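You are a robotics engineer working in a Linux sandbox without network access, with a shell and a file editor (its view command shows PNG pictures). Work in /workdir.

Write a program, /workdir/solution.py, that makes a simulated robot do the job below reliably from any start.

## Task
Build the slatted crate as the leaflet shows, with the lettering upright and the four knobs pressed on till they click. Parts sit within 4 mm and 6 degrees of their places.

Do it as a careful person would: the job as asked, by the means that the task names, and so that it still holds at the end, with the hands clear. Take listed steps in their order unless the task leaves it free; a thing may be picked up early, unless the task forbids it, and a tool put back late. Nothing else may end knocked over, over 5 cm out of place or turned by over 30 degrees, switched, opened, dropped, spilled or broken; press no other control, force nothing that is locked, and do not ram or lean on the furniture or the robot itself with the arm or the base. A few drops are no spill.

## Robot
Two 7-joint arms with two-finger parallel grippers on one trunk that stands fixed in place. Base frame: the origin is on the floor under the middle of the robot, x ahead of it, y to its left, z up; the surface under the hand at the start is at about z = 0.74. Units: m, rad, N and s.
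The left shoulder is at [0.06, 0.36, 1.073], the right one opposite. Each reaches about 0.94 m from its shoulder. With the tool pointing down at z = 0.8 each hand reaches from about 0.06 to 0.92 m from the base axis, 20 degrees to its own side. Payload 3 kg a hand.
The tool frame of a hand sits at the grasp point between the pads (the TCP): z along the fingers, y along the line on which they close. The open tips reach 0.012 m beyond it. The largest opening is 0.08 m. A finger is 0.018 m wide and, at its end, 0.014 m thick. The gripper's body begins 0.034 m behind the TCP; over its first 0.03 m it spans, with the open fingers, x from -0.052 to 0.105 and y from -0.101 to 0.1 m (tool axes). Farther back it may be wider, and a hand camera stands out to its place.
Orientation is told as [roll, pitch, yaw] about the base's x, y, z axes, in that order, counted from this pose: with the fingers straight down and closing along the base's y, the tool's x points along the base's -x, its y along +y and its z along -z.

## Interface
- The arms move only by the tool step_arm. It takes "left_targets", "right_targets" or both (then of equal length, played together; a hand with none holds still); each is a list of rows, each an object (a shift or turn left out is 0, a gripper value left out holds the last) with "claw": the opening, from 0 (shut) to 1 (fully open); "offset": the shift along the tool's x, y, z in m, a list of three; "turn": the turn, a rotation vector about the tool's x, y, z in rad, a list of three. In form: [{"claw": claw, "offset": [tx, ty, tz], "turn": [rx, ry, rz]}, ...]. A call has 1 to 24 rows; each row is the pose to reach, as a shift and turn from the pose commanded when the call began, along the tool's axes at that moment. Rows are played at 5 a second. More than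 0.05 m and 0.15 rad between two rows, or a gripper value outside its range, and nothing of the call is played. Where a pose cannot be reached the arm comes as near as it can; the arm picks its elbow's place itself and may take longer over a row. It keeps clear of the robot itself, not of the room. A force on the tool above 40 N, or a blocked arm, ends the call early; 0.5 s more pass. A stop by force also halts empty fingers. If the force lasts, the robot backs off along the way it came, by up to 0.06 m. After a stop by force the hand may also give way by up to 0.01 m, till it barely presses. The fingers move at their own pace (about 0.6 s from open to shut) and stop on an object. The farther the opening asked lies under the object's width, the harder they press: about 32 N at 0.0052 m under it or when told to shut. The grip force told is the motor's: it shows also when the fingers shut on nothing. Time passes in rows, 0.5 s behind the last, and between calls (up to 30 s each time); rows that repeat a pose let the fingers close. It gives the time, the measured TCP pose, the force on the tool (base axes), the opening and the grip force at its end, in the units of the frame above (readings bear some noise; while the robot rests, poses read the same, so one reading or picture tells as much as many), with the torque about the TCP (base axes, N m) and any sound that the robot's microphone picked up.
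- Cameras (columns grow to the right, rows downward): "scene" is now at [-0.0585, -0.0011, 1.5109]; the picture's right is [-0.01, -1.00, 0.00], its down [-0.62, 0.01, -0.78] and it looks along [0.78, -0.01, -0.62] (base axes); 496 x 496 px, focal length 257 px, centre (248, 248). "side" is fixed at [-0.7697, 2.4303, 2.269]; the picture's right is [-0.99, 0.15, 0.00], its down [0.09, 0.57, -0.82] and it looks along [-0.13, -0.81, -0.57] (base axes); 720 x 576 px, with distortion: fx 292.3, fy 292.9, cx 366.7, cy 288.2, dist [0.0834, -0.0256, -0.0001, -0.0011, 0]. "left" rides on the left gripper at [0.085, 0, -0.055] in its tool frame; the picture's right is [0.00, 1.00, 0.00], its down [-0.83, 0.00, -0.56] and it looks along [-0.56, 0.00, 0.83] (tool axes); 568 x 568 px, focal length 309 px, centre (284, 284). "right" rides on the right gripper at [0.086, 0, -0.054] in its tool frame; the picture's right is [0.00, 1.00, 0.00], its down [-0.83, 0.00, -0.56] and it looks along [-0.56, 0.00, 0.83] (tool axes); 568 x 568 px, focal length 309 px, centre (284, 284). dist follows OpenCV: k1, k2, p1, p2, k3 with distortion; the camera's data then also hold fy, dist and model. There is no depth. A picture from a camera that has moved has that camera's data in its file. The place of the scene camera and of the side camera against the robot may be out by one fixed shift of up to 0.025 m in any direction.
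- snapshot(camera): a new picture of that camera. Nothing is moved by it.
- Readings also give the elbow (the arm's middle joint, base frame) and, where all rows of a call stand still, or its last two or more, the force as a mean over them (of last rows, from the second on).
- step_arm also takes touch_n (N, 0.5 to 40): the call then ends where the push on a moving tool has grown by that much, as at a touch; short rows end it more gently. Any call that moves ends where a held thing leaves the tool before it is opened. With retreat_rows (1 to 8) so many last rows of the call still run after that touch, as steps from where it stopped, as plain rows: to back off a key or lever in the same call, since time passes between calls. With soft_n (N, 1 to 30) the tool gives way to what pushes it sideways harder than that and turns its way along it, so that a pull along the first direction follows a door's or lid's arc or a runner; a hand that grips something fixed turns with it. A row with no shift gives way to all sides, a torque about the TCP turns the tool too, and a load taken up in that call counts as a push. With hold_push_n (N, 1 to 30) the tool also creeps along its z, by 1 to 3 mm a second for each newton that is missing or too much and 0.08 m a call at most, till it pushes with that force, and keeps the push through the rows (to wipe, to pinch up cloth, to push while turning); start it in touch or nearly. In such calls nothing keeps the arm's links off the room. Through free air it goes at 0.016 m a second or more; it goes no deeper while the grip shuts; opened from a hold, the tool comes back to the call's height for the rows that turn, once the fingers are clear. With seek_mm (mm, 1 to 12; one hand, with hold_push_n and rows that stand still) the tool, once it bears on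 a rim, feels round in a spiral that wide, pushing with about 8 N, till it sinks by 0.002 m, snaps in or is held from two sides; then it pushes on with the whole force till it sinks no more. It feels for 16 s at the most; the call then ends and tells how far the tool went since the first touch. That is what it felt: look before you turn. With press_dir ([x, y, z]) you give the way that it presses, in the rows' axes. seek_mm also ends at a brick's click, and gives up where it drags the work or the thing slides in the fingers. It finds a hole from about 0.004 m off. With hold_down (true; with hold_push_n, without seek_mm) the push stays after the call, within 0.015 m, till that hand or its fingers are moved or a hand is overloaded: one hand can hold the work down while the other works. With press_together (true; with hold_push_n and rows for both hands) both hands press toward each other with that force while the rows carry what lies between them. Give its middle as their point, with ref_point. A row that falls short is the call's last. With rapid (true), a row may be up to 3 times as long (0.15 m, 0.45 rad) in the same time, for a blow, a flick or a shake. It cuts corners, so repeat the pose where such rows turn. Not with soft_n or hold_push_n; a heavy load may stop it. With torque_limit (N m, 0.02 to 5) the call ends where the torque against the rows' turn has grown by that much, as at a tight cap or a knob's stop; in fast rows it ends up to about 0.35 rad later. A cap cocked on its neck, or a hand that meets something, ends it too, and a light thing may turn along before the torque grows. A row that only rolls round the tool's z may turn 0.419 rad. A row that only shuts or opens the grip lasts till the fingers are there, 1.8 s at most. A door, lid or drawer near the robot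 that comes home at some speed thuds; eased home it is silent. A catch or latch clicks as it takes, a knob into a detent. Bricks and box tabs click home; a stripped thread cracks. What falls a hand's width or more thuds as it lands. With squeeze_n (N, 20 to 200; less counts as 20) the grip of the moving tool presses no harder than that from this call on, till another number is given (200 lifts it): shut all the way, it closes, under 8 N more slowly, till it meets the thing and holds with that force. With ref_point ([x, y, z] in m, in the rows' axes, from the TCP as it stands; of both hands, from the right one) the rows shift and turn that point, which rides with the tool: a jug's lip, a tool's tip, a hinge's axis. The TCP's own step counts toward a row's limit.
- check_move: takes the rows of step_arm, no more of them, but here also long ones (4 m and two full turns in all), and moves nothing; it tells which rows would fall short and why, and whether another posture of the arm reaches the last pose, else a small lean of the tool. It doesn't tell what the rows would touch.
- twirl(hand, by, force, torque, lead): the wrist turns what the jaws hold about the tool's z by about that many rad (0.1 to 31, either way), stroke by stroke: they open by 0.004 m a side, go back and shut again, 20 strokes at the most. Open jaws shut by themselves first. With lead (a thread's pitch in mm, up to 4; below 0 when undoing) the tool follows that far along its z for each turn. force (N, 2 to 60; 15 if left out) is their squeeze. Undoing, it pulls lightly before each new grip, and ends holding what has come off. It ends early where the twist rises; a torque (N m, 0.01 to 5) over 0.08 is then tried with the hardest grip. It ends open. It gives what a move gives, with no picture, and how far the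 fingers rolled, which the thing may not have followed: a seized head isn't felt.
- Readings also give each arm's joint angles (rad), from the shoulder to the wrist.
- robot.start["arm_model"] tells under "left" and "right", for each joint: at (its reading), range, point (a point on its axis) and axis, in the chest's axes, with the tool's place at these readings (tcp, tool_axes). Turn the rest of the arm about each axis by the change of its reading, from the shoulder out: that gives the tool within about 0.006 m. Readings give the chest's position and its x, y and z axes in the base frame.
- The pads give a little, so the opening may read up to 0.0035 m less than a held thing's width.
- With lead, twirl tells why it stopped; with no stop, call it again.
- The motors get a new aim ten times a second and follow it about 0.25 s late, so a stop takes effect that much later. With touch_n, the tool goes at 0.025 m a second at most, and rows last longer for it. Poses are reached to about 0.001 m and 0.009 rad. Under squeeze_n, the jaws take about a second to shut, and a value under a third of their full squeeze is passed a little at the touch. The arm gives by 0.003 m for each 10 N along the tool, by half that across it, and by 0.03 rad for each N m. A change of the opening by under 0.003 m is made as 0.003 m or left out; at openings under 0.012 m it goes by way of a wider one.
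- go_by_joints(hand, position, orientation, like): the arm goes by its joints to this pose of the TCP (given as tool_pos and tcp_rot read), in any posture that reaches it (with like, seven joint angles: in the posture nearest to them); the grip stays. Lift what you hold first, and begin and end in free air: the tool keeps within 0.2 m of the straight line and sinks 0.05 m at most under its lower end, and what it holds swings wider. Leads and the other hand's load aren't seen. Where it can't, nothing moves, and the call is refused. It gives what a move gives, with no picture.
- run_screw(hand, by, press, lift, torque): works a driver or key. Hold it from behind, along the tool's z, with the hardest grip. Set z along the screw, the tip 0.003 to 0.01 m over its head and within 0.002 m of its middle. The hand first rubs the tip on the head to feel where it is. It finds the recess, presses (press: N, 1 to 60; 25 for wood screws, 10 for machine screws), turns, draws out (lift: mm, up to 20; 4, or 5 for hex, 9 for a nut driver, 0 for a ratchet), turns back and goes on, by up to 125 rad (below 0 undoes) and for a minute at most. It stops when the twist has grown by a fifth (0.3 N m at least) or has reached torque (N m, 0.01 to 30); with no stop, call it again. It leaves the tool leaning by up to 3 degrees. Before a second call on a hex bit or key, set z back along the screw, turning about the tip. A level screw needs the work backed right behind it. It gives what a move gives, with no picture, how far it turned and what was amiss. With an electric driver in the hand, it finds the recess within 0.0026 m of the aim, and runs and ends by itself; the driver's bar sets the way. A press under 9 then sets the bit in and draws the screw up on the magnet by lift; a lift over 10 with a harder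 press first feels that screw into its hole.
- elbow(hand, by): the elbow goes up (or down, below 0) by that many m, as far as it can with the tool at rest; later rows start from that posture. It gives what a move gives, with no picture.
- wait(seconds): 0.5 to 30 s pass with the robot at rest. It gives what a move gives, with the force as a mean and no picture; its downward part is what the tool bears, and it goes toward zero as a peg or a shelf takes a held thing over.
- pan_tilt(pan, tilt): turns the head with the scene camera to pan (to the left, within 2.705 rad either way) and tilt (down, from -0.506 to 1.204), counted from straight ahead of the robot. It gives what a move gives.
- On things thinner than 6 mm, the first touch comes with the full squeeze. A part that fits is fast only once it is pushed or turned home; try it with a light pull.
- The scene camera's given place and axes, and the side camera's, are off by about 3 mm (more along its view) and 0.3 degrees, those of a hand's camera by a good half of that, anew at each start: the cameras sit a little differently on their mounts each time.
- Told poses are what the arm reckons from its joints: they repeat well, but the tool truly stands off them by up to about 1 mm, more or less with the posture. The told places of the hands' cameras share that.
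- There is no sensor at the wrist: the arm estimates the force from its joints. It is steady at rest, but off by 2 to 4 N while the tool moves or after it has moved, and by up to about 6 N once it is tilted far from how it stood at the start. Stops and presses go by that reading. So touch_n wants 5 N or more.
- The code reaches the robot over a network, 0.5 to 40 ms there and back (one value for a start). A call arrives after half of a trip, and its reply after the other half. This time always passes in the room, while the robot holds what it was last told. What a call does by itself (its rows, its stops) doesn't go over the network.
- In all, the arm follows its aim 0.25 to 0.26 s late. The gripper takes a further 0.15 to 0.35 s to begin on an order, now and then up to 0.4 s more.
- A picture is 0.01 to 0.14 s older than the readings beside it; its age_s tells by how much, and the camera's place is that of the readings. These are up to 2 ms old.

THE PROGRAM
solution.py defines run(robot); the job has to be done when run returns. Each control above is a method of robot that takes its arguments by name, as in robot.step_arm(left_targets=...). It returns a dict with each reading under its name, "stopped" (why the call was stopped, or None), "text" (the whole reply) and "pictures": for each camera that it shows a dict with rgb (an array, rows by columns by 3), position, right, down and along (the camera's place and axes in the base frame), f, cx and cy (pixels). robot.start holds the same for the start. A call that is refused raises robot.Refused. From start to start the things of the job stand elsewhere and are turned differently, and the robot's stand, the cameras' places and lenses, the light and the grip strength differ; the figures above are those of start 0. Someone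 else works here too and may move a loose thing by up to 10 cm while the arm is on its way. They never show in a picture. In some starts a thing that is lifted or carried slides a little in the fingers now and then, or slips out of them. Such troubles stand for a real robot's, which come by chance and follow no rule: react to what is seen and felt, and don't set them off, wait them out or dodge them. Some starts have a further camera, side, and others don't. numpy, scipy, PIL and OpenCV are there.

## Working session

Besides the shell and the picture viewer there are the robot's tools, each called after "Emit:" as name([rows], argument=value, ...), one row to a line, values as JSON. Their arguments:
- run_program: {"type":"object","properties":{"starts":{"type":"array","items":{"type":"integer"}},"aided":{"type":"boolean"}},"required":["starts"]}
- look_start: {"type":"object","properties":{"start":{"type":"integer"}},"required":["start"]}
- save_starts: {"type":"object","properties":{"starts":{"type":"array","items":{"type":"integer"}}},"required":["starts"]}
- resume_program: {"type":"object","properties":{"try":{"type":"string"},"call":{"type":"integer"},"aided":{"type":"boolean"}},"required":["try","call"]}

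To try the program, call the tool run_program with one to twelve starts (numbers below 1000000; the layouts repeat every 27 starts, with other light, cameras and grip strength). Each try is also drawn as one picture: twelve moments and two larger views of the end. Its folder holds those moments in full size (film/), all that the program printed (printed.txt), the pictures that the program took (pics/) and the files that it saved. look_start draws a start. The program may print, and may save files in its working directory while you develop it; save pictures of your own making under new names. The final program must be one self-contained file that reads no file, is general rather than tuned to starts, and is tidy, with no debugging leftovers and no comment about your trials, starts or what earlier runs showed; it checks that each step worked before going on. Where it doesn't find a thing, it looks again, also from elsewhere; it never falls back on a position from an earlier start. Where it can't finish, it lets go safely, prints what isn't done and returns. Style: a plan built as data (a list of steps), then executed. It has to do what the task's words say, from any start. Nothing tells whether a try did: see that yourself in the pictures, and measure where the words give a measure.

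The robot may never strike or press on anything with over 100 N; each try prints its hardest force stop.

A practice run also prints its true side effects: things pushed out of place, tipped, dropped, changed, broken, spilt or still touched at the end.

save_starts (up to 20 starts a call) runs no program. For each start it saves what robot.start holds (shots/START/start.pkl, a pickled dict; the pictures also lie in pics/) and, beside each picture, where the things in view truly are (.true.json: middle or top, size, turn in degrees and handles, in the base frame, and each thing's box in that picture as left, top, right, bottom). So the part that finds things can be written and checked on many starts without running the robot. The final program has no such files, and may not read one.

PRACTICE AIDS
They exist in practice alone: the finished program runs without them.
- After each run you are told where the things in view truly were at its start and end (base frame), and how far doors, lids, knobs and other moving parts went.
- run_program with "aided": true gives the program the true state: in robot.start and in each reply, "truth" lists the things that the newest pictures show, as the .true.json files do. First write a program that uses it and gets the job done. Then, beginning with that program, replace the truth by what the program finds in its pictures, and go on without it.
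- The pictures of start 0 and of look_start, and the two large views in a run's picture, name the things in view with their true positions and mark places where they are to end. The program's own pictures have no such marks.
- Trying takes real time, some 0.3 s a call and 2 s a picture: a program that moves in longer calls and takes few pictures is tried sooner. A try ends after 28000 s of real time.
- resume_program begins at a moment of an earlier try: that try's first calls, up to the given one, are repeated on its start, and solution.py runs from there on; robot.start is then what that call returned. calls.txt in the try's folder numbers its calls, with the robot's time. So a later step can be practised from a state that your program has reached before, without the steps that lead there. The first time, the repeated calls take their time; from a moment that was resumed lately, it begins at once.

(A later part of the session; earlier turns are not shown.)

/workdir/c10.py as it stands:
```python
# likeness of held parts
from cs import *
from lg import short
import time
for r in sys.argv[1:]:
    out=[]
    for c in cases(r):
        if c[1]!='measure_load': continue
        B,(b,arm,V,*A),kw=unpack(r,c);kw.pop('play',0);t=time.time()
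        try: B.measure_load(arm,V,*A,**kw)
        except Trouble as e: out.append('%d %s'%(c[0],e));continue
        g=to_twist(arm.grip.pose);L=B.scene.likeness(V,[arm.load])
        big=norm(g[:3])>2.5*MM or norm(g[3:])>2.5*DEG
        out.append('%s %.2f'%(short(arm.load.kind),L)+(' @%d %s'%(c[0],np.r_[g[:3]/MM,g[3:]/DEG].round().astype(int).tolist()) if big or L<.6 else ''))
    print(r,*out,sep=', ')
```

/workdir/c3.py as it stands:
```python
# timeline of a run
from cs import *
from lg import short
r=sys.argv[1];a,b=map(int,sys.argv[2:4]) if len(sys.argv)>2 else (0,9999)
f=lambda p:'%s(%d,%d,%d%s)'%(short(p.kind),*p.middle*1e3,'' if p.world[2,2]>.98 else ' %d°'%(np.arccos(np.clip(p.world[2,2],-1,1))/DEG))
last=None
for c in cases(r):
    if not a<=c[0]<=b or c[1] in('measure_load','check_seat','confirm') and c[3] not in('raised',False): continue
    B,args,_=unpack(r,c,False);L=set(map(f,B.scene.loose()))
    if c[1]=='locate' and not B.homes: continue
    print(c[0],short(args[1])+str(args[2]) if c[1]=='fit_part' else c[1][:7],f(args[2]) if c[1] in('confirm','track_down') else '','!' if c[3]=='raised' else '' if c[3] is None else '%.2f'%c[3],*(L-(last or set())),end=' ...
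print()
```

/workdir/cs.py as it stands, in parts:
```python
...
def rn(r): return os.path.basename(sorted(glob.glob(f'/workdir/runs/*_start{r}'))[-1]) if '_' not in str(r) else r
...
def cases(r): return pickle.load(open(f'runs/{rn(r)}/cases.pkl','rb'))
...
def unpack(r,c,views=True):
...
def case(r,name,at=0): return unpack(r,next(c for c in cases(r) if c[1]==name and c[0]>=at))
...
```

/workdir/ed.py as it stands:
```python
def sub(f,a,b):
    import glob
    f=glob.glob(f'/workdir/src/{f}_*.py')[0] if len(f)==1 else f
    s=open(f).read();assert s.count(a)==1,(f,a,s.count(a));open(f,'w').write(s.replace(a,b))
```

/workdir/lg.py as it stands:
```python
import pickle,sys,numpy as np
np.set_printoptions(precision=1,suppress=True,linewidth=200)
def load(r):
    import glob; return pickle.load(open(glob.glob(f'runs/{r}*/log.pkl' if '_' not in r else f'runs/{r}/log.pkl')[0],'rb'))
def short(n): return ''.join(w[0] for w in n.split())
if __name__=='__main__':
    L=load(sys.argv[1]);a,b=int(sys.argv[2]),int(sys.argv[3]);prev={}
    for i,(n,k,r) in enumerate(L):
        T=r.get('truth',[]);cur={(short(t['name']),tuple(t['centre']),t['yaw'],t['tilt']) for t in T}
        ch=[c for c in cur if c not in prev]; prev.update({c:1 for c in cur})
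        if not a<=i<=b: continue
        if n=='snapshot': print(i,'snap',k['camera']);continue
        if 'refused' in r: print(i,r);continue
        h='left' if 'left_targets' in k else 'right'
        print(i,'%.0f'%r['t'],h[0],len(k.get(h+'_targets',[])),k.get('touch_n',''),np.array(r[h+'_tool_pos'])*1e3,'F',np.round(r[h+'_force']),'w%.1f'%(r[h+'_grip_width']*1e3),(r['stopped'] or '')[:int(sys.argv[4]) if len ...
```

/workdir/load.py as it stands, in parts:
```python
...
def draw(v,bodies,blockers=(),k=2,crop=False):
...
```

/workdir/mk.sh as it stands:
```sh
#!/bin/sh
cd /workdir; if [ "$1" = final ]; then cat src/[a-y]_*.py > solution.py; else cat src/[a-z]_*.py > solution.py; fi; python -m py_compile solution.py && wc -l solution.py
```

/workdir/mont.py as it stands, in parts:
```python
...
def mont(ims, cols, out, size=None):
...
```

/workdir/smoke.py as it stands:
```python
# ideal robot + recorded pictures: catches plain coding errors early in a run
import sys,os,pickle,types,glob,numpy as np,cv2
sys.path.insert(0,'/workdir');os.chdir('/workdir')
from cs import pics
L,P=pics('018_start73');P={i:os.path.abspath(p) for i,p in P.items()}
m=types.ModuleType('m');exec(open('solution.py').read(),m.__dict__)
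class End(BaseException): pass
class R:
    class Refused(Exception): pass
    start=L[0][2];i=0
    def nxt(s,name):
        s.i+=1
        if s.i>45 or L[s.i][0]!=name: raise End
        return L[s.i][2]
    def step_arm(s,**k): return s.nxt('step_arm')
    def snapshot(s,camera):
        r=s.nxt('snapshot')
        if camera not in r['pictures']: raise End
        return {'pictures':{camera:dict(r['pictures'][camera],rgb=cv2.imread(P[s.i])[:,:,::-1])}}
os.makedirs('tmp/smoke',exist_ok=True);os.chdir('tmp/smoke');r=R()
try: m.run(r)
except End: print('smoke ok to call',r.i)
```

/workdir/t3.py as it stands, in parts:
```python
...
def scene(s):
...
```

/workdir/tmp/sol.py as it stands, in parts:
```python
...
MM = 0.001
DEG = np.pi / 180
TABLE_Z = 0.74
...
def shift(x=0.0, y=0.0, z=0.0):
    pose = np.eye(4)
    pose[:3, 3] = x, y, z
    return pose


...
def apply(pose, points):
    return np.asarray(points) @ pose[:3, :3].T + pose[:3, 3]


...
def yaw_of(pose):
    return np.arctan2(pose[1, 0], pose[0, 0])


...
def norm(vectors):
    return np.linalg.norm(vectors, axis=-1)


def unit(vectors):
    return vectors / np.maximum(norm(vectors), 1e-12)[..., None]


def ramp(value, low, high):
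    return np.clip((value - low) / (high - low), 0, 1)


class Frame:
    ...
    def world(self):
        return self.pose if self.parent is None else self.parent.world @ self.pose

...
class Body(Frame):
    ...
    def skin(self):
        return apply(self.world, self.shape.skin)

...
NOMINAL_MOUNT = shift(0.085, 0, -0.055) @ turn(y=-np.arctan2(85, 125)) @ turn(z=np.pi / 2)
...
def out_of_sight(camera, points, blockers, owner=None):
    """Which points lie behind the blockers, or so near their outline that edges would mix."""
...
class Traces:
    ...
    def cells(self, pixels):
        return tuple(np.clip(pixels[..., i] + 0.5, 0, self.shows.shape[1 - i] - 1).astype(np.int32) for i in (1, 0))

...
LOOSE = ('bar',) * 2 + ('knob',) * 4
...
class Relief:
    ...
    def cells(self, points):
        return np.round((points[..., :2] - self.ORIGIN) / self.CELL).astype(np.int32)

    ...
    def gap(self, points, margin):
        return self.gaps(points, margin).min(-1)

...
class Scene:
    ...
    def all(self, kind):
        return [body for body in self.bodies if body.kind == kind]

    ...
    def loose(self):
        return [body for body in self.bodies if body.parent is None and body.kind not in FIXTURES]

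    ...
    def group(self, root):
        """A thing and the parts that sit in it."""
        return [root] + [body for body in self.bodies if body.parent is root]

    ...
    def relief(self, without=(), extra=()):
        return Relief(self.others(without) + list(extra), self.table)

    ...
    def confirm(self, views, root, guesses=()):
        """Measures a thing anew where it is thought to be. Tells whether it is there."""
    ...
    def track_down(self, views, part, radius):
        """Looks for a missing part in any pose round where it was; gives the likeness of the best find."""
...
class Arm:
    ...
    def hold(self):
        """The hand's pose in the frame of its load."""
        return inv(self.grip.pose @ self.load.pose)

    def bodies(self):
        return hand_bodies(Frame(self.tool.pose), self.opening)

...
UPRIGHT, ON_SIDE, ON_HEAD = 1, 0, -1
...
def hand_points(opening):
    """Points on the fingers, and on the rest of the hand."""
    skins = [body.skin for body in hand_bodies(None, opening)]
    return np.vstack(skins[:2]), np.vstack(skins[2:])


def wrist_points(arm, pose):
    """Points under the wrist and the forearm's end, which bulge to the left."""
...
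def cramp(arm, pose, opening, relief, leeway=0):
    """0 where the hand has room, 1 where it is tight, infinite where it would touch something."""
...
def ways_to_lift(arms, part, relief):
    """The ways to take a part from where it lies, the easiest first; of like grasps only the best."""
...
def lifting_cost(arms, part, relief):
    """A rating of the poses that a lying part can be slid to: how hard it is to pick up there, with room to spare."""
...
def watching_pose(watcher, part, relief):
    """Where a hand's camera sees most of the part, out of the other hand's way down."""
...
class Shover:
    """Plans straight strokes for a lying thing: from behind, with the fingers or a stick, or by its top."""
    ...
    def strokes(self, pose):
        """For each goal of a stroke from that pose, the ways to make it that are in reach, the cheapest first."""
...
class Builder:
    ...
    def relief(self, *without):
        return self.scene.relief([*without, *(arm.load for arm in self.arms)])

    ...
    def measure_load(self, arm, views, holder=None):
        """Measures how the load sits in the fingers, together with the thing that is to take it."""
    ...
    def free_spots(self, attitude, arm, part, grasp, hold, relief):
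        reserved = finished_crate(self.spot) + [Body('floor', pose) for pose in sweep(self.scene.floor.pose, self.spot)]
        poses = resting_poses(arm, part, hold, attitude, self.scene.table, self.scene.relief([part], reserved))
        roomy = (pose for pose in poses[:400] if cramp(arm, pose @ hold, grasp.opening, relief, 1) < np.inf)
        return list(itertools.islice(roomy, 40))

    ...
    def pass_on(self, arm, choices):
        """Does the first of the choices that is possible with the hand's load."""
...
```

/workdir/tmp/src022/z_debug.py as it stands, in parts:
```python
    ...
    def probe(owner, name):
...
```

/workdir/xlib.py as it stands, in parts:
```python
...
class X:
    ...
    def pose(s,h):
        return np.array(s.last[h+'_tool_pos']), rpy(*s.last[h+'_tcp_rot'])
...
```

Emit:
run_program(starts=[4,5,8], aided=true)

```text
start 4: the program ran to its end; ended at 1796 s after 827 calls; force stops 0; side effects: none; picture: runs/023_start4/film.png
truly, at the start (base frame, m): slatted crate floor middle [0.722, 0.088, 0.752], turned -87.0 degrees; corner post middle [0.796, -0.166, 0.81], turned -90.0 degrees; corner post middle [0.796, -0.232, 0.81], turned -90.0 degrees; corner post middle [0.796, -0.298, 0.81], turned -90.0 degrees; corner post middle [0.796, -0.364, 0.81], turned -90.0 degrees; long plain slat middle [0.581, 0.38, 0.766], turned -88.0 degrees; long plain slat middle [0.619, 0.381, 0.766], turned -88.0 degrees; long green slat middle [0.657, 0.383, 0.766], turned -88.0 degrees; long green slat middle [0.695, 0.384, 0.766], turned -88.0 degrees; short plain slat middle [0.802, 0.362, 0.766], turned -88.0 degrees; short plain slat middle [0.84, 0.363, 0.766], turned -88.0 degrees; short green slat middle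 [0.878, 0.364, 0.766], turned -88.0 degrees; short green slat middle [0.916, 0.366, 0.766], turned -88.0 degrees; carrying bar middle [0.617, -0.434, 0.746], turned -43.0 degrees; carrying bar middle [0.627, -0.233, 0.746], turned 33.0 degrees; post knob middle [0.631, -0.133, 0.75], turned 74.0 degrees
truly, at the end (base frame, m): slatted crate floor middle [0.626, 0.104, 0.752], turned -78.0 degrees; corner post middle [0.675, 0.226, 0.81], turned -78.0 degrees; corner post middle [0.579, -0.017, 0.81], turned -78.0 degrees; corner post middle [0.532, 0.194, 0.81], turned -77.0 degrees; corner post middle [0.721, 0.015, 0.81], turned -78.0 degrees; long plain slat middle [0.555, 0.088, 0.786], turned -78.0 degrees; long plain slat middle [0.698, 0.12, 0.786], turned -77.0 degrees; long green slat middle [0.555, 0.089, 0.83], turned -78.0 degrees; long green slat middle [0.698, 0.12, 0.83], turned -78.0 degrees; short plain slat middle [0.65, -0.001, 0.786], turned 13.0 degrees; short plain slat middle [0.604, 0.21, 0.786], turned -168.0 degrees; short green slat middle [0.604, 0.21, 0.83], turned -168.0 degrees; short green slat middle [0.651, -0.001, 0.83], turned 13.0 degrees; carrying bar middle [0.65, -0.001, 0.859], turned 13.0 degrees; carrying bar middle [0.603, 0.21, 0.859], turned -167.0 degrees; post knob middle [0.675, 0.226, 0.876], turned 90.0 degrees
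fit post 3: the post slipped out of the fingers
fit post 3: the post did not go where it was pushed
fit post 3: the post is not in its place yet
fit short plain slat 1: the short plain slat slipped out of the fingers
fit short plain slat 2: the short plain slat slipped out of the fingers
fit short plain slat 2: the short plain slat did not go where it was pushed
fit short green slat 2: the short green slat slipped out of the fingers
fit bar 1: the bar slipped out of the fingers
fit bar 1: the bar slipped out of the fingers
fit knob 2: the knob is not where it was
fit knob 2: the knob is not where it was
The crate is built.

start 5: the program ran to its end; ended at 909 s after 420 calls; force stops 0; side effects: none; picture: runs/023_start5/film.png
truly, at the start (base frame, m): slatted crate floor middle [0.705, 0.078, 0.752], turned -91.0 degrees; corner post middle [0.757, -0.181, 0.81], turned -96.0 degrees; corner post middle [0.75, -0.246, 0.81], turned -96.0 degrees; corner post middle [0.743, -0.312, 0.81], turned -96.0 degrees; corner post middle [0.736, -0.378, 0.81], turned -96.0 degrees; long plain slat middle [0.566, 0.339, 0.766], turned -93.0 degrees; long plain slat middle [0.604, 0.337, 0.766], turned -93.0 degrees; long green slat middle [0.642, 0.334, 0.766], turned -93.0 degrees; long green slat middle [0.68, 0.332, 0.766], turned -93.0 degrees; short plain slat middle [0.743, 0.388, 0.766], turned -91.0 degrees; short plain slat middle [0.781, 0.387, 0.766], turned -91.0 degrees; short green slat middle [0.819, 0.386, 0.766], turned -91.0 degrees; short green slat middle [0.857, 0.386, 0.766], turned -91.0 degrees; carrying bar middle [0.662, -0.273, 0.746], turned -89.0 degrees; carrying bar middle [0.617, -0.18, 0.746], turned 90.0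 degrees; post knob middle [0.691, -0.089, 0.75], turned -88.0 degrees
truly, at the end (base frame, m): slatted crate floor middle [0.644, 0.004, 0.752], turned -68.0 degrees; corner post middle [0.618, -0.124, 0.81], turned -68.0 degrees; corner post middle [0.536, 0.076, 0.81], turned -68.0 degrees; corner post middle [0.753, -0.068, 0.81], turned -68.0 degrees; corner post middle [0.671, 0.132, 0.81], turned 22.0 degrees; long plain slat middle [0.577, -0.024, 0.786], turned -68.0 degrees; long plain slat middle [0.712, 0.031, 0.786], turned -68.0 degrees; long green slat middle [0.71, 0.037, 0.86], turned 112.0 degrees; long green slat middle [0.578, -0.025, 0.83], turned 112.0 degrees; short plain slat middle [0.686, -0.095, 0.786], turned -157.0 degrees; short plain slat middle [0.603, 0.104, 0.786], turned -157.0 degrees; short green slat middle [0.803, 0.384, 0.766], turned -99.0 degrees; short green slat middle [0.842, 0.379, 0.766], turned -98.0 degrees; carrying bar middle [0.63, -0.334, 0.746], turned -130.0 degrees; carrying bar middle [0.578, -0.308, 0.746], turned 45.0 degrees; post knob middle [0.624, -0.426, 0.75], turned -118.0 degrees
pull the crate within reach: the bar slipped out of the fingers
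pull the crate within reach: the bar slipped out of the fingers
fit long plain slat 1: the long plain slat slipped out of the fingers
fit long green slat 1: the long green slat slipped out of the fingers
fit long green slat 2: the long green slat slipped out of the fingers
fit long green slat 2: the long green slat has shifted in the fingers
fit long green slat 2: there is no place for the long green slat
fit long green slat 2: there is no place for the long green slat
fit long green slat 2: there is no place for the long green slat
fit long green slat 2: there is no place for the long green slat
Not done: fit long green slat 2, fit short green slat 1, fit short green slat 2, fit bar 1, fit bar 2, fit knob 1, fit knob 2, fit knob 3, fit knob 4, put the racks back

start 8: the program ran to its end; ended at 1206 s after 508 calls; force stops 0; side effects: none; picture: runs/023_start8/film.png
truly, at the start (base frame, m): slatted crate floor middle [0.687, 0.037, 0.752], turned -96.0 degrees; corner post middle [0.765, -0.14, 0.81], turned -92.0 degrees; corner post middle [0.763, -0.206, 0.81], turned -92.0 degrees; corner post middle [0.761, -0.272, 0.81], turned -92.0 degrees; corner post middle [0.759, -0.338, 0.81], turned -92.0 degrees; long plain slat middle [0.578, 0.387, 0.766], turned -78.0 degrees; long plain slat middle [0.616, 0.394, 0.766], turned -78.0 degrees; long green slat middle [0.653, 0.402, 0.766], turned -78.0 degrees; long green slat middle [0.69, 0.41, 0.766], turned -78.0 degrees; short plain slat middle [0.765, 0.355, 0.766], turned -93.0 degrees; short plain slat middle [0.802, 0.353, 0.766], turned -93.0 degrees; short green slat middle [0.84, 0.35, 0.766], turned -93.0 degrees; short green slat middle [0.878, 0.348, 0.766], turned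 -93.0 degrees; carrying bar middle [0.657, -0.267, 0.746], turned -90.0 degrees; carrying bar middle [0.601, -0.308, 0.746], turned 96.0 degrees; post knob middle [0.549, -0.26, 0.75], turned 107.0 degrees
truly, at the end (base frame, m): slatted crate floor middle [0.621, -0.001, 0.752], turned -89.0 degrees; corner post middle [0.695, -0.109, 0.81], turned -89.0 degrees; corner post middle [0.549, -0.11, 0.81], turned -90.0 degrees; corner post middle [0.547, 0.106, 0.81], turned -89.0 degrees; corner post middle [0.693, 0.107, 0.81], turned -89.0 degrees; long plain slat middle [0.547, -0.002, 0.786], turned -89.0 degrees; long plain slat middle [0.694, -0.001, 0.786], turned -89.0 degrees; long green slat middle [0.548, -0.001, 0.83], turned -90.0 degrees; long green slat middle [0.694, -0.001, 0.83], turned -90.0 degrees; short plain slat middle [0.622, -0.109, 0.786], turned 0.0 degrees; short plain slat middle [0.619, 0.106, 0.786], turned 1.0 degrees; short green slat middle [0.744, 0.132, 0.762], turned -37.0 degrees; short green slat middle [0.621, 0.107, 0.83], turned -180.0 degrees; carrying bar middle [0.657, -0.267, 0.746], turned -90.0 degrees; carrying bar middle [0.601, -0.308, 0.746], turned 96.0 degrees; post knob middle [0.549, -0.26, 0.75], turned 107.0 degrees
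fit long plain slat 1: the long plain slat slipped out of the fingers
fit long plain slat 2: the long plain slat slipped out of the fingers
fit long green slat 1: the long green slat slipped out of the fingers
fit long green slat 2: the long green slat slipped out of the fingers
fit long green slat 2: the long green slat slipped out of the fingers
fit short green slat 1: the short green slat slipped out of the fingers
fit short green slat 2: the short green slat slipped out of the fingers
fit short green slat 2: no short green slat is within reach
fit short green slat 2: no short green slat is within reach
fit short green slat 2: no short green slat is within reach
fit short green slat 2: no short green slat is within reach
fit short green slat 2: no short green slat is within reach
Not done: fit short green slat 2, fit bar 1, fit bar 2, fit knob 1, fit knob 2, fit knob 3, fit knob 4, put the racks back
```

```bash
cd /workdir && python - <<'E'
from ed import sub
sub('z','''    for name in ('check_seat', 'measure_load', 'make_room', 'fit_part', 'recover', 'finish', 'fetch', 'pass_on', 'inspect'):
        if hasattr(Builder, name):
            probe(Builder, name) if name not in ('fetch', 'pass_on') else None
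''','''    for name in ('check_seat', 'measure_load', 'make_room', 'fit_part', 'recover', 'finish', 'inspect', 'pick_up', 'insert', 'set_down', 'hand_over', 'shove', 'make_way'):
        if hasattr(Builder, name):
            probe(Builder, name)
''')
E
cat > gr.py <<'E'
# grips and releases
from cs import *
r=sys.argv[1];a,b=map(int,sys.argv[2:4]);L=lg.load(rn(r));st={}
for i,(n,k,R) in enumerate(L):
    if n not in('step_arm','snapshot','start') and a<=i<=b: print(i,n,k.get('hand'),R.get('refused',''),end=' | ')
    if n!='step_arm' or 'refused' in R: continue
    h='left' if 'left_targets' in k else 'right';c=k[h+'_targets'][-1].get('claw')
    p='(%d,%d,%d;%d,%d,%d)'%(*np.array(R[h+'_tool_pos'])*1e3,*np.array(R[h+'_tcp_rot'])/DEG)
    if c is not None and (c==0)!=st.get(h,False):
        st[h]=c==0
        if a<=i<=b: print(i,h[0],'grip%.0f'%(R[h+'_grip_width']*1e3) if c==0 else 'open',p,end=' | ')
    elif R['stopped'] and a<=i<=b and ('touch_n' not in k or 'the force' not in R['stopped']): print(i,h[0],'STOP',R['stopped'].split('): ')[1].split(';')[0],p,end=' | ')
print()
E
python c3.py 4 60 330; python gr.py 4 60 330; python c3.py 5 330 420; python gr.py 5 330 420;python c3.py 8 400 450; python gr.py 8 400 450
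```

```text
65 p3  ! b(616,-433,745) b(626,-232,746) k(630,-132,750) k(576,-125,750) k(732,-394,750) k(556,-324,750) | 74 recover   | 89 track_d p(763,-102,892) 0.90 | 89 p3  ! p(811,-20,753 90°) | 131 confirm p(767,83,753 89°) 0.00 p(767,83,753 89°) | 131 recover   | 143 track_d p(767,83,753 89°) 0.87 | 143 p3  ! p(752,147,753 89°) | 270 recover   | 272 p3   | 307 p4   | 324 lps1   | 
62 r open (551,131,846;0,0,106) | 71 r grip26 (796,-363,846;0,0,0) | 73 r open (763,-101,929;0,0,84) | 74 r grip0 (763,-101,929;0,0,84) | 76 r open (763,-101,929;0,0,84) | 82 elbow right  | 90 r grip0 (800,-19,807;0,28,167) | 98 r open (785,13,878;0,27,167) | 100 r grip0 (800,-41,824;0,28,167) | 108 r open (776,-15,867;0,27,167) | 110 r grip0 (794,-43,823;0,28,166) | 118 r open (771,25,868;0,28,166) | 121 l grip0 (783,-28,832;0,27,-163) | 127 l STOP the arm was blocked (hand on something outside) (764,111,779;0,28,-163) | 130 l open (747,103,868;0,28,-163) | 144 l grip0 (778,59,800;0,0,16) | 153 l open (764,106,864;0,0,16) | 155 l grip0 (765,99,799;0,0,16) | 164 l open (763,108,864;0,0,16) | 166 l grip0 (765,98,799;0,0,16) | 175 l open (763,108,864;0,0,16) | 177 l grip0 (765,99,799;0,0,16) | 186 l open (763,107,865;0,0,16) | 188 l grip0 (765,100,799;0,0,16) | 197 l open (763,108,864;0,0,16) | 199 l grip0 (765,99,799;0,0,16) | 208 l open (762,108,864;0,0,16) | 210 l grip0 (764,101,799;0,0,16) | 219 l open (763,110,864;0,0,15) | 221 l grip0 (765,101,800;0,0,16) | 230 l open (762,110,864;0,0,16) | 232 l grip0 (765,101,799;0,0,16) | 241 l open (761,110,865;0,0,16) | 243 l grip0 (764,102,799;0,0,16) | 252 l open (762,111,864;0,0,16) | 254 l grip0 (764,103,799;0,0,16) | 263 l open (760,120,864;0,0,16) | 269 l grip26 (728,228,754;0,0,-73) | 277 l open (709,587,753;0,0,-29) | 283 l grip26 (748,565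,757;0,0,-29) | 293 r grip26 (638,-9,1044;0,-43,89) | 294 l open (639,10,996;1,71,90) | 304 r open (740,-27,845;0,-25,-76) | 313 r grip26 (795,-166,846;0,-17,0) | 321 r open (688,182,843;0,-18,13) | 330 l grip6 (620,369,774;0,9,-87) | 
355 lgs2  ! k(638,-474,750) k(623,-425,750) k(547,-102,750) b(630,-333,745) k(561,-283,750) b(616,-294,753) | 365 recover   | 379 track_d lgs(694,107,905) 0.89 | 379 lgs2  ! lgs(742,155,743 89°) | 406 recover   | 408 lgs2  ! | 408 recover   | 410 lgs2  ! | 410 recover   | 412 lgs2  ! | 412 recover   | 414 lgs2  ! | 
352 r open (573,-12,837;0,24,112) | 357 elbow right  | 362 l grip6 (641,333,773;0,0,-93) | 364 l open (694,106,914;0,0,-73) | 365 l grip0 (694,107,914;0,0,-74) | 366 l open (694,107,914;0,0,-74) | 384 l grip33 (736,204,753;0,0,-83) | 394 r grip6 (609,-22,1026;-47,0,-167) | 395 l open (671,21,1013;41,-11,-153) | 416 r open (700,60,899;0,18,112) | 420 elbow right  | 
404 track_d sgs(690,36,877) 0.79 k(623,-447,750) b(657,-265,745) k(516,-315,750) b(601,-307,745) k(671,-416,750) k(549,-259,750) | 404 sgs1   sgs(729,55,797 89°) | 433 sgs2  ! | 442 recover   | 
409 l grip33 (725,55,830;0,13,0) | 418 r grip5 (645,-22,1013;-39,-34,141) | 419 l open (631,21,1025;-52,-10,-10) | 424 elbow right  | 430 r open (606,107,842;0,-18,0) | 439 l grip6 (816,388,774;0,0,-70) | 441 l open (700,91,914;0,0,-28) | 442 l grip0 (700,90,914;0,0,-28) | 443 l open (700,90,914;0,0,-28) | 
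```

```bash
cd /workdir && python lg.py 023_start4 155 164 60; python lg.py 023_start5 392 408 40; cat c9.py; python c10.py 5 | tr ',' '\n' | tail -22 | tr '\n' ','; python c3.py 8 442 480; python - <<'E'
from cs import *
ims=[]
B,(S,V,p,*G),_=case('4','confirm',156);S.confirm(V,p,*G);ims.append(draw(V[0],[p],S.bodies))
B,(b,arm,V,*A),kw=case('5','measure_load',406)
try: B.measure_load(arm,V,*A)
except Trouble: pass
ims.append(draw(V[1],[arm.load],B.scene.bodies))
B,(S,V,p,rad),_=case('8','track_down',442);S.track_down(V,p,rad);ims.append(draw(V[1],[p],S.bodies))
mont(ims,3,'tmp/a.png',(480,480))
E
```

```text
155 371 l 8  [765.3  99.3 799.8] F [ 0. -2.  1.] w0.0 
156 snap left
157 373 l 5  [765.6  99.  784.5] F [ 1. -0.  1.] w0.0 
158 374 l 2  [765.7  99.  778.4] F [ 0. -1.  1.] w0.0 
159 377 l 13 7 [765.1  98.7 754.6] F [1. 0. 2.] w0.0 
160 378 l 4 20 [762.5 110.4 754.8] F [ 1. -2.  1.] w0.0  cp[739, 187, 753]-74/90
161 380 l 3  [763.2 107.8 760. ] F [ 0.  1. -2.] w0.0 
162 381 l 4  [763.3 107.5 784.3] F [ 1.  0. -1.] w0.0 
163 382 l 1  [763.2 107.2 789.7] F [-1. -1. -2.] w0.0 
164 384 l 7  [763.2 108.1 864.3] F [-0. -2.  0.] w79.6 
392 850 r 2  [ 617.7  -59.  1060.1] F [ 0. -1.  0.] w23.7 
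393 853 r 12 7 [ 609.9  -22.4 1025.9] F [ 0. -2.  0.] w23.7 
394 854 r 3  [ 609.8  -22.5 1026. ] F [ 1. -1.  0.] w6.1 
395 856 l 3  [ 671.3   21.9 1013.9] F [-1.  3. -1.] w51.8 
396 858 l 9  [ 657.    81.2 1080.3] F [-0.  1. -1.] w51.8 
397 864 l 22  [ 660.7  499.5 1019.4] F [ 0. -0.  0.] w79.7 
398 868 r 21  [701.9  55.7 918.3] F [-3.  1.  2.] w6.1  lgs[711, 32, 910]112/0
399 872 l 12  [ 650.6  261.  1037.7] F [-0.  2.  0.] w79.7  lgs[711, 31, 911]112/0
400 snap left
401 snap right
402 875 r 2  [701.7  59.7 914.4] F [-2. -0.  2.] w6.1  lgs[711, 36, 906]113/1
403 878 r 21 7 [702.4  60.3 877.3] F [-2.  0.  1.] w6.1 stopped in row 12 (right hand): the forc sps[603, 104, 786]-157/1 lgs[712, 37, 866]113/6 cp[670, 134, 810]22/2
404 880 r 6  [700.9  59.9 919.8] F [-3.  1. -1.] w6.1  lgs[710, 37, 910]112/5 sps[603, 104, 786]-157/0
405 snap left
406 snap right
407 888 l 2  [ 650.6  261.  1037.7] F [1. 2. 0.] w79.7  lgs[710, 37, 909]112/5
408 889 r 3  [700.5  59.9 936.9] F [-1.  1.  0.] w6.1  lgs[710, 37, 926]112/5
from cs import *
ims=[]
for a in sys.argv[1:]:
    r,at=a.split(':');B,(S,V,p,rad),_=case(r,'track_down',int(at));L=S.track_down(V,p,rad);print(a,L,p.middle)
    V=sorted(V,key=lambda v:-len(v.visible_edges(p,S.bodies)))[:3];ims+=[draw(v,[p],S.bodies) for v in V]
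mont(ims,3,'tmp/a.png',(480,480))
 0, -5, 0], lgs 0.70 @349 [-1, 0, 0, 0, -6, 0], lgs 0.74, lgs 0.83 @401 [3, 0, 3, 0, 0, 0], lgs 0.82 @406 [5, 1, 6, -1, -6, 0],442 recover   k(671,-416,750) b(601,-307,745) k(549,-259,750) k(516,-315,750) k(623,-447,750) b(657,-265,745) | 456 track_d sgs(700,90,906) 0.81 | 456 sgs2  ! sgs(744,132,762) | 456 recover   | 468 track_d sgs(744,132,762) 0.89 | 468 sgs2  ! sgs(744,132,761) | 468 recover   | 
```

View /workdir/tmp/a.png

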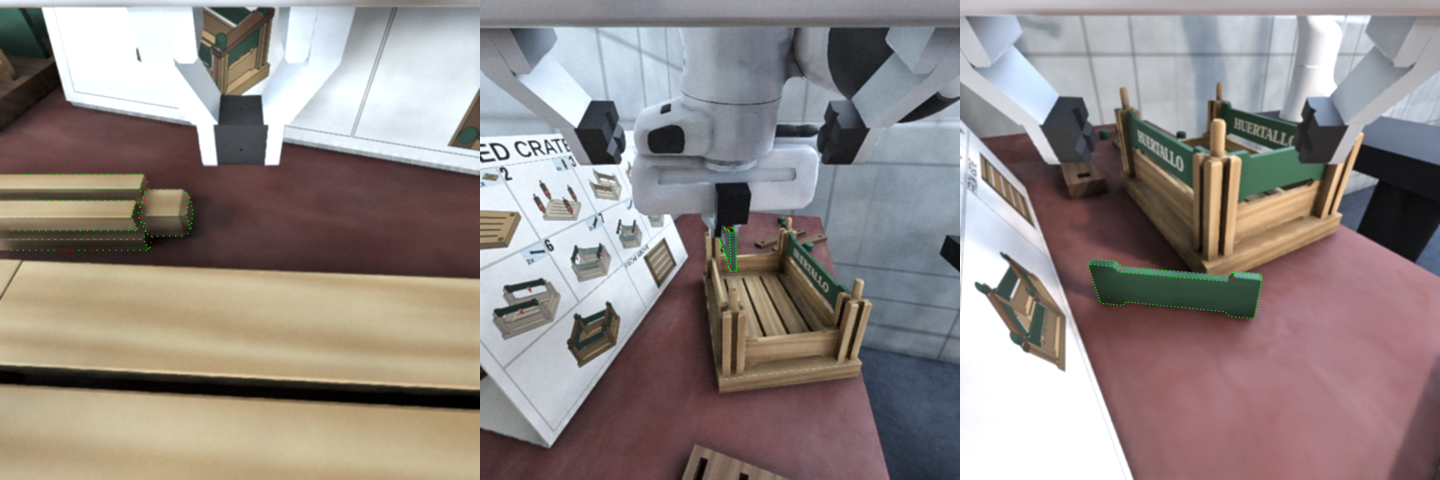

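```bash
cd /workdir && grep -n "def plot" -A12 t3.py; python - <<'E'
from cs import *
B,(b,k,n),_=case('8','fit_part',456);S=B.scene;p=[x for x in S.loose() if x.kind==k][0];R=B.relief(p)
print(len(list(ways_to_lift(B.arms,p,R))),len(list(ways_to_lift(B.arms,p,B.relief(p,*S.group(S.floor))))),len(list(ways_to_lift(B.arms,p,B.relief(p,*S.all('leaflet'))))))
sh=Shover(B.arms,p,S.table,R);n=0
for o in sh.strokes(p.pose):
    w=next(filter(sh.has_room,o),None);n+=1
    if w: print(((w.goal-p.pose)[:2,3]*1e3).round(),w.arm.name,w.on_top,w.opening,o.index(w) if 0 else '',round(w.cost,1),lifting_cost(B.arms,p,R)(w.goal),end=';')
print(n,S.all('leaflet')[0].pose[:2,3]*1e3,yaw_of(S.all('leaflet')[0].pose)/DEG)
h=np.clip((R.heights-TABLE_Z)/.15,0,1);h=np.maximum(h,(R.heights>TABLE_Z)*.2);im=cv2.cvtColor(np.uint8(h*255),8)
for c in R.cells(p.skin): im[c[0],c[1]]=(0,255,0)
cv2.imwrite('tmp/a.png',im[450:50:-1,1000:300:-1])
E
```

```text
17:def plot(S,old=()):
18-    im=np.full((230,500,3),255,'u1')
19-    def px(P): return np.c_[250-(P[:,1]-.05)*370,215-(P[:,0]-.47)*370].round().astype('i4')
20-    cv2.polylines(im,[px(apply(S.table.pose,oblong(-.245,.245,-.625,.625,0)))],True,(0,0,200))
21-    for b,p in old: cv2.polylines(im,[cv2.convexHull(px(apply(p,b.shape.corners)))],True,(220,200,180))
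22-    for b in S.bodies: cv2.polylines(im,[cv2.convexHull(px(apply(b.world,b.shape.corners)))],True,(0,130,0) if b.shape.colour=='green' else (0,0,0))
23-    return im
24-if __name__=='__main__':
25-  ims=[]
26-  for s in range(27):
27-    S=scene(s);t=time.time();f=S.all('floor')[0];old=[(b,b.pose) for b in S.bodies if b.parent is None]
28-    g=work_spot(S,arms);o=[d(f.pose,g)]
29-    if g is not None: f.pose=g
0 232 9
[ 6. -5.] left False 0  6.3 inf;[ 13. -10.] left False 0  6.4 inf;[5. 6.] left True 0  12.3 inf;[10. 13.] left True 0  19.1 inf;[14. 19.] left True 0  25.8 inf;[19. 26.] left True 0  32.6 inf;[24. 32.] left True 0  39.3 inf;[-6.  5.] left True 0  9.6 inf;[-13.  10.] left True 0  11.0 inf;[-19.  14.] left True 0  11.2 inf;[-26.  19.] left True 0  11.3 inf;[-32.  24.] left True 0  12.2 inf;[-38.  29.] left True 0  12.3 inf;[-45.  34.] left True 0  12.5 inf;[-51.  38.] left True 0  11.1 inf;[-58.  43.] left True 0  11.3 inf;[-64.  48.] left True 0  11.5 inf;[-70.  53.] left True 0  12.0 inf;[-77.  57.] left True 0  12.5 1.41015625;[-83.  62.] left True 0  12.9 1.1346948906475882;[-90.  67.] left True 0  13.4 0.5871604250746308;[-96.  72.] left True 0  13.9 0.66015625;[-103.   77.] left True 0  14.3 0.1650390625;[-109.   81.] left True 0  14.8 0.0;[-115.   86.] left True 0  15.3 0.0;[-122.   91.] left True 0  15.7 0.0;[-128.   96.] left True 0  16.2 0.0;[-5. -6.] left True 0  12.3 inf;[-10. -13.] left True 0  19.0 inf;42 [827.6  24.5] 5.028260180028352
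```

View /workdir/tmp/a.png

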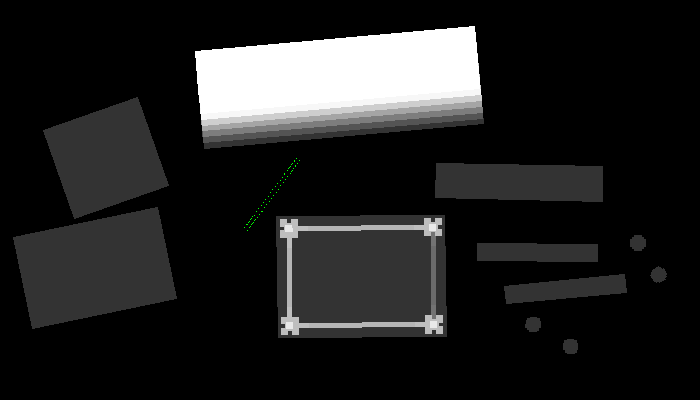

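```bash
cd /workdir && python - <<'E'
from ed import sub
sub('e','''        return all(cramp(way.arm, pose, way.opening, self.relief) < np.inf
                   and not (self.stick and self.relief.gap(apply(pose, self.stick.points), 1.5 * MM) < MM)
                   for pose in (way.start, way.end, (way.start + way.end) / 2))
''','''        def free_at(distance):
            key = way.arm, way.opening, way.start.tobytes(), distance
            if key not in self.room:
                pose = shift(*unit(stroke) * distance) @ way.start
                self.room[key] = (cramp(way.arm, pose, way.opening, self.relief) < np.inf and not
                                  (self.stick and self.relief.gap(apply(pose, self.stick.points), 1.5 * MM) < MM))
            return self.room[key]

        stroke = (way.end - way.start)[:3, 3]
        return all(map(free_at, [*np.arange(0, norm(stroke), 15 * MM), norm(stroke)]))
''')
sub('e','''        self.hands = []
''','''        self.hands, self.room = [], {}
''')
sub('e','options[:30]','options')
sub('e','np.arange(1, 21) * 8 * MM','np.arange(2, 21) * 8 * MM')
sub('e','lengths - lengths[0] + after[:, 0].min() - behind)','lengths - lengths[0] + after[:, 0].min() - behind + 2 * MM)')
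sub('e','''    fingers, palm = (apply(pose, points) for points in hand_points(opening))
    palm = np.vstack([palm, wrist_points(arm, pose)])
''','''    fingers, palm = hand_points(opening)
    if relief.gap(apply(pose, palm[::17]), 0) < 0:
        return np.inf
    fingers, palm = apply(pose, fingers), np.vstack([apply(pose, palm), wrist_points(arm, pose)])
''')
sub('e','''            unseen = out_of_sight(apply(pose, NOMINAL_MOUNT[:3, 3]), part.skin[::3], watcher.other.bodies()).mean()
            scores.append((unseen + 1.5 * distance + abs(bearing - 60) / 300 + tilt / 200, pose))
''','''            eye = apply(pose, NOMINAL_MOUNT[:3, 3])
            unseen = out_of_sight(eye, part.skin[::3], watcher.other.bodies()).mean()
            edge_on = ramp(-abs(unit(eye - part.middle) @ part.world[:3, 1]), -0.5, 0) * ('slat' in part.kind)
            scores.append((unseen + edge_on + 1.5 * distance + abs(bearing - 60) / 300 + tilt / 200, pose))
''')
sub('e','(30, 45, 60, 75, 90), (20, 32)','range(30, 106, 15), (20, 32)')
sub('f','''        if part.kind in LOOSE and hold[2, 2] < -0.3:''','''        if hold[2, 2] < -0.3:''')
sub('f','''    def lay_aside(self, arm, spots):''','''    def anywhere(self, arm, *how):
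        spots = (spot for attitude in (UPRIGHT, ON_SIDE, ON_HEAD) for spot in self.free_spots(attitude, arm, *how))
        return next((partial(self.set_down, arm, spot) for spot in spots), None)

    def lay_aside(self, arm, spots):''')
sub('f',"self.pass_on(self.loaded, [self.into_crate] + detours)","self.pass_on(self.loaded, [self.into_crate, *detours])")
sub('f','''        for choice in choices:
            action = choice(arm, arm.load''','''        for choice in [*choices, self.anywhere]:
            action = choice(arm, arm.load''')
sub('f',"self.pass_on(self.loaded, [self.into_rack, self.onto_table, self.onto_side])","self.pass_on(self.loaded, [self.into_rack])")
sub('g','ATTEMPTS = 6','ATTEMPTS = 9')
E
sh mk.sh; python - <<'E'
from cs import *
from lg import short
for r in ('5','4','81','94'):
  for c in cases(r):
    if c[1]=='measure_load':
        B,(b,arm,V,*A),kw=unpack(r,c,False);p=arm.load
        if 'slat' in p.kind and A and A[0].kind=='floor':
            w=watching_pose(arm.other,p,B.relief());g=lambda w:abs(unit(apply(w,NOMINAL_MOUNT[:3,3])-p.middle)@p.world[:3,1])
            print(short(p.kind),'%.2f>%s'%(g(arm.other.aim),w is not None and '%.2f(%d,%d)'%(g(w),*w[:2,3]*100)),end=' ')
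  print()
E
```

```text
2429 solution.py
lps 0.86>0.86(57,-10) lps 0.93>0.93(41,-11) sps 0.75>0.75(55,-8) sps 0.74>0.74(63,-28) lgs 0.12>0.57(63,20) lgs 0.12>0.56(63,20) lgs 0.11>0.56(63,20) lgs 0.12>0.57(63,20) lgs 0.12>0.57(77,26) lgs 0.12>0.57(77,26) 
lps 0.90>0.90(50,-4) lps 0.90>0.90(36,-7) sps 0.91>0.91(61,-2) sps 0.93>0.93(60,18) lgs 0.65>0.65(61,-8) lgs 0.90>0.90(40,-5) sgs 0.91>0.91(67,-23) sgs 0.90>0.90(52,33) 
lps 0.46>0.66(55,-15) lps 0.46>0.46(45,-18) sps 0.90>0.90(57,-9) sps 0.91>0.91(56,-30) lgs 0.66>0.66(55,-15) lgs 0.47>0.47(45,-18) lgs 0.45>0.46(45,-18) sgs 0.81>0.81(52,-7) sgs 0.94>0.94(61,-31) 
lps 0.80>0.80(39,-12) lps 0.89>0.89(50,-11) sps 0.91>0.91(61,-9) sps 0.83>0.83(61,-30) lgs 0.63>0.63(61,-16) lgs 0.63>0.63(46,-19) sgs 0.83>0.83(56,-8) sgs 0.91>0.91(66,-30) 
```

```bash
cd /workdir && cat > c3.py <<'E'
# timeline of a run
from cs import *
from lg import short
r=sys.argv[1];a,b=map(int,sys.argv[2:4]) if len(sys.argv)>2 else (0,9999)
f=lambda p:'%s(%d,%d,%d%s)'%(short(p.kind),*p.middle*1e3,'' if p.world[2,2]>.98 else ' %d°'%(np.arccos(np.clip(p.world[2,2],-1,1))/DEG))
for c in cases(r):
    n=c[1]
    if not a<=c[0]<=b or n in('measure_load','check_seat','confirm','recover','make_room') and c[3] not in('raised',False): continue
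    B,args,_=unpack(r,c,False)
    if n=='locate' and not B.homes: continue
    s={'fit_part':lambda:short(args[1]).upper()+str(args[2]),'confirm':lambda:'conf '+f(args[2]),'track_down':lambda:'track','pick_up':lambda:args[1].arm.name[0]+'^'+(f(args[1].part) if not args[1].part.parent else ''),
       'insert':lambda:'>'+args[2].kind[:1],'set_down':lambda:'>(%d,%d %d°)'%(*args[2][:2,3]*1e3,np.arccos(np.clip(args[2][2,2],-1,1))/DEG),'hand_over':lambda:'HO',
       'shove':lambda:args[1].arm.name[0]+('draw' if args[1].on_top else 'push')+f(args[1].thing)+'%+d%+d'%tuple((args[1].goal-args[1].thing.pose)[:2,3]*1e3)}.get(n,lambda:n)()
    print(('| ' if n=='fit_part' else '')+('%d:'%c[0] if n not in('pick_up','insert') or c[3]=='raised' else '')+s+('!' if c[3]=='raised' and n!='fit_part' else '' if c[3] in(None,'raised') else '=%.2f'%c[3]),end=' ')
print()
E
sh mk.sh && cat tmp/drops.py >> solution.py && python smoke.py
```

```text
2429 solution.py
smoke ok to call 34
```

Emit:
run_program(starts=[3,6,7], aided=true)

```text
start 3: the program ran to its end; ended at 1452 s after 670 calls; force stops 0; side effects: none; picture: runs/024_start3/film.png
truly, at the start (base frame, m): slatted crate floor middle [0.673, 0.097, 0.752], turned -178.0 degrees; corner post middle [0.797, -0.11, 0.81], turned -91.0 degrees; corner post middle [0.796, -0.176, 0.81], turned -91.0 degrees; corner post middle [0.795, -0.242, 0.81], turned -91.0 degrees; corner post middle [0.793, -0.308, 0.81], turned -91.0 degrees; long plain slat middle [0.583, 0.426, 0.766], turned -84.0 degrees; long plain slat middle [0.621, 0.429, 0.766], turned -84.0 degrees; long green slat middle [0.659, 0.433, 0.766], turned -84.0 degrees; long green slat middle [0.696, 0.437, 0.766], turned -84.0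 degrees; short plain slat middle [0.832, 0.427, 0.766], turned -83.0 degrees; short plain slat middle [0.869, 0.431, 0.766], turned -83.0 degrees; short green slat middle [0.907, 0.436, 0.766], turned -83.0 degrees; short green slat middle [0.945, 0.441, 0.766], turned -83.0 degrees; carrying bar middle [0.653, -0.189, 0.746], turned -101.0 degrees; carrying bar middle [0.719, -0.211, 0.746], turned -92.0 degrees; post knob middle [0.857, -0.216, 0.75], turned 45.0 degrees
truly, at the end (base frame, m): slatted crate floor middle [0.636, 0.039, 0.752], turned -179.0 degrees; corner post middle [0.742, 0.114, 0.81], turned -88.0 degrees; corner post middle [0.53, -0.037, 0.81], turned 92.0 degrees; corner post middle [0.526, 0.109, 0.81], turned 2.0 degrees; corner post middle [0.746, -0.032, 0.81], turned -89.0 degrees; long plain slat middle [0.638, -0.035, 0.786], turned 1.0 degrees; long plain slat middle [0.634, 0.111, 0.786], turned -179.0 degrees; long green slat middle [0.638, -0.034, 0.83], turned 2.0 degrees; long green slat middle [0.635, 0.111, 0.83], turned 1.0 degrees; short plain slat middle [0.743, 0.041, 0.786], turned -89.0 degrees; short plain slat middle [0.528, 0.036, 0.786], turned -88.0 degrees; short green slat middle [0.744, 0.042, 0.83], turned -88.0 degrees; short green slat middle [0.528, 0.036, 0.83], turned -89.0 degrees; carrying bar middle [0.528, 0.036, 0.859], turned -88.0 degrees; carrying bar middle [0.744, 0.042, 0.859], turned -89.0 degrees; post knob middle [0.742, 0.114, 0.876], turned 32.0 degrees
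make room for the crate: the knob slipped out of the fingers
fit post 1: the post slipped out of the fingers
fit post 2: the post slipped out of the fingers
fit post 4: the post slipped out of the fingers
fit short plain slat 2: the short plain slat slipped out of the fingers
fit long green slat 2: the long green slat slipped out of the fingers
fit bar 2: the bar slipped out of the fingers
fit knob 3: the knob slipped out of the fingers
The crate is built.

start 6: the program ran to its end; ended at 1314 s after 599 calls; force stops 0; side effects: none; picture: runs/024_start6/film.png
truly, at the start (base frame, m): slatted crate floor middle [0.661, 0.058, 0.752], turned -40.0 degrees; corner post middle [0.783, -0.14, 0.81], turned -109.0 degrees; corner post middle [0.762, -0.203, 0.81], turned -109.0 degrees; corner post middle [0.74, -0.266, 0.81], turned -109.0 degrees; corner post middle [0.719, -0.328, 0.81], turned -109.0 degrees; long plain slat middle [0.565, 0.376, 0.766], turned -76.0 degrees; long plain slat middle [0.602, 0.385, 0.766], turned -76.0 degrees; long green slat middle [0.638, 0.394, 0.766], turned -76.0 degrees; long green slat middle [0.675, 0.403, 0.766], turned -76.0 degrees; short plain slat middle [0.781, 0.378, 0.766], turned -77.0 degrees; short plain slat middle [0.818, 0.387, 0.766], turned -77.0 degrees; short green slat middle [0.855, 0.395, 0.766], turned -77.0 degrees; short green slat middle [0.892, 0.403, 0.766], turned -77.0 degrees; carrying bar middle [0.901, -0.385, 0.746], turned -68.0 degrees; carrying bar middle [0.633, -0.404, 0.746], turned 81.0 degrees; post knob middle [0.643, -0.275, 0.75], turned -82.0 degrees
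truly, at the end (base frame, m): slatted crate floor middle [0.641, 0.117, 0.752], turned -69.0 degrees; corner post middle [0.611, -0.01, 0.81], turned 110.0 degrees; corner post middle [0.535, 0.192, 0.81], turned -69.0 degrees; corner post middle [0.747, 0.041, 0.81], turned -70.0 degrees; corner post middle [0.671, 0.243, 0.81], turned -159.0 degrees; long plain slat middle [0.573, 0.09, 0.786], turned -69.0 degrees; long plain slat middle [0.71, 0.142, 0.786], turned -69.0 degrees; long green slat middle [0.573, 0.09, 0.83], turned -70.0 degrees; long green slat middle [0.71, 0.142, 0.83], turned -69.0 degrees; short plain slat middle [0.603, 0.218, 0.786], turned 20.0 degrees; short plain slat middle [0.679, 0.016, 0.786], turned -159.0 degrees; short green slat middle [0.68, 0.016, 0.83], turned -159.0 degrees; short green slat middle [0.604, 0.218, 0.83], turned -159.0 degrees; carrying bar middle [0.603, 0.217, 0.859], turned -160.0 degrees; carrying bar middle [0.68, 0.016, 0.859], turned 21.0 degrees; post knob middle [0.535, 0.192, 0.876], turned -48.0 degrees
fit post 1: the post slipped out of the fingers
fit long plain slat 2: the long plain slat slipped out of the fingers
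fit short plain slat 1: the short plain slat slipped out of the fingers
fit long green slat 2: the long green slat slipped out of the fingers
fit bar 1: the bar slipped out of the fingers
fit knob 2: the knob slipped out of the fingers
The crate is built.

start 7: the program ran to its end; ended at 1663 s after 736 calls; force stops 0; side effects: none; picture: runs/024_start7/film.png
truly, at the start (base frame, m): slatted crate floor middle [0.71, 0.017, 0.752], turned -92.0 degrees; corner post middle [0.774, -0.215, 0.81], turned -88.0 degrees; corner post middle [0.777, -0.281, 0.81], turned -88.0 degrees; corner post middle [0.78, -0.347, 0.81], turned -88.0 degrees; corner post middle [0.782, -0.413, 0.81], turned -88.0 degrees; long plain slat middle [0.561, 0.353, 0.766], turned -96.0 degrees; long plain slat middle [0.599, 0.349, 0.766], turned -96.0 degrees; long green slat middle [0.637, 0.345, 0.766], turned -96.0 degrees; long green slat middle [0.674, 0.341, 0.766], turned -96.0 degrees; short plain slat middle [0.821, 0.352, 0.766], turned -70.0 degrees; short plain slat middle [0.857, 0.365, 0.766], turned -70.0 degrees; short green slat middle [0.892, 0.378, 0.766], turned -70.0 degrees; short green slat middle [0.928, 0.392, 0.766], turned -70.0 degrees; carrying bar middle [0.561, -0.411, 0.746], turned 96.0 degrees; carrying bar middle [0.676, -0.225, 0.746], turned -93.0 degrees; post knob middle [0.578, -0.184, 0.75], turned -35.0 degrees
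truly, at the end (base frame, m): slatted crate floor middle [0.62, 0.025, 0.752], turned -93.0 degrees; corner post middle [0.542, -0.08, 0.81], turned -94.0 degrees; corner post middle [0.688, -0.087, 0.81], turned -93.0 degrees; corner post middle [0.553, 0.136, 0.81], turned -93.0 degrees; corner post middle [0.698, 0.129, 0.81], turned -2.0 degrees; long plain slat middle [0.548, 0.028, 0.786], turned -93.0 degrees; long plain slat middle [0.694, 0.02, 0.786], turned 87.0 degrees; long green slat middle [0.693, 0.02, 0.83], turned -93.0 degrees; long green slat middle [0.548, 0.028, 0.83], turned 87.0 degrees; short plain slat middle [0.625, 0.133, 0.786], turned -3.0 degrees; short plain slat middle [0.616, -0.083, 0.786], turned -3.0 degrees; short green slat middle [0.626, 0.133, 0.83], turned -3.0 degrees; short green slat middle [0.616, -0.083, 0.83], turned -3.0 degrees; carrying bar middle [0.626, 0.133, 0.859], turned -3.0 degrees; carrying bar middle [0.615, -0.083, 0.859], turned 177.0 degrees; post knob middle [0.553, 0.136, 0.876], turned -52.0 degrees
make room for the crate: the bar slipped out of the fingers
make room for the crate: the knob slipped out of the fingers
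fit long plain slat 1: the long plain slat slipped out of the fingers
fit long plain slat 1: the long plain slat slipped out of the fingers
fit short plain slat 1: the short plain slat slipped out of the fingers
fit short plain slat 1: the short plain slat did not go where it was pushed
fit long green slat 1: the long green slat slipped out of the fingers
fit bar 2: the bar slipped out of the fingers
fit knob 1: the knob is not where it was
fit knob 3: the knob is not where it was
fit knob 3: the knob slipped out of the fingers
The crate is built.
```

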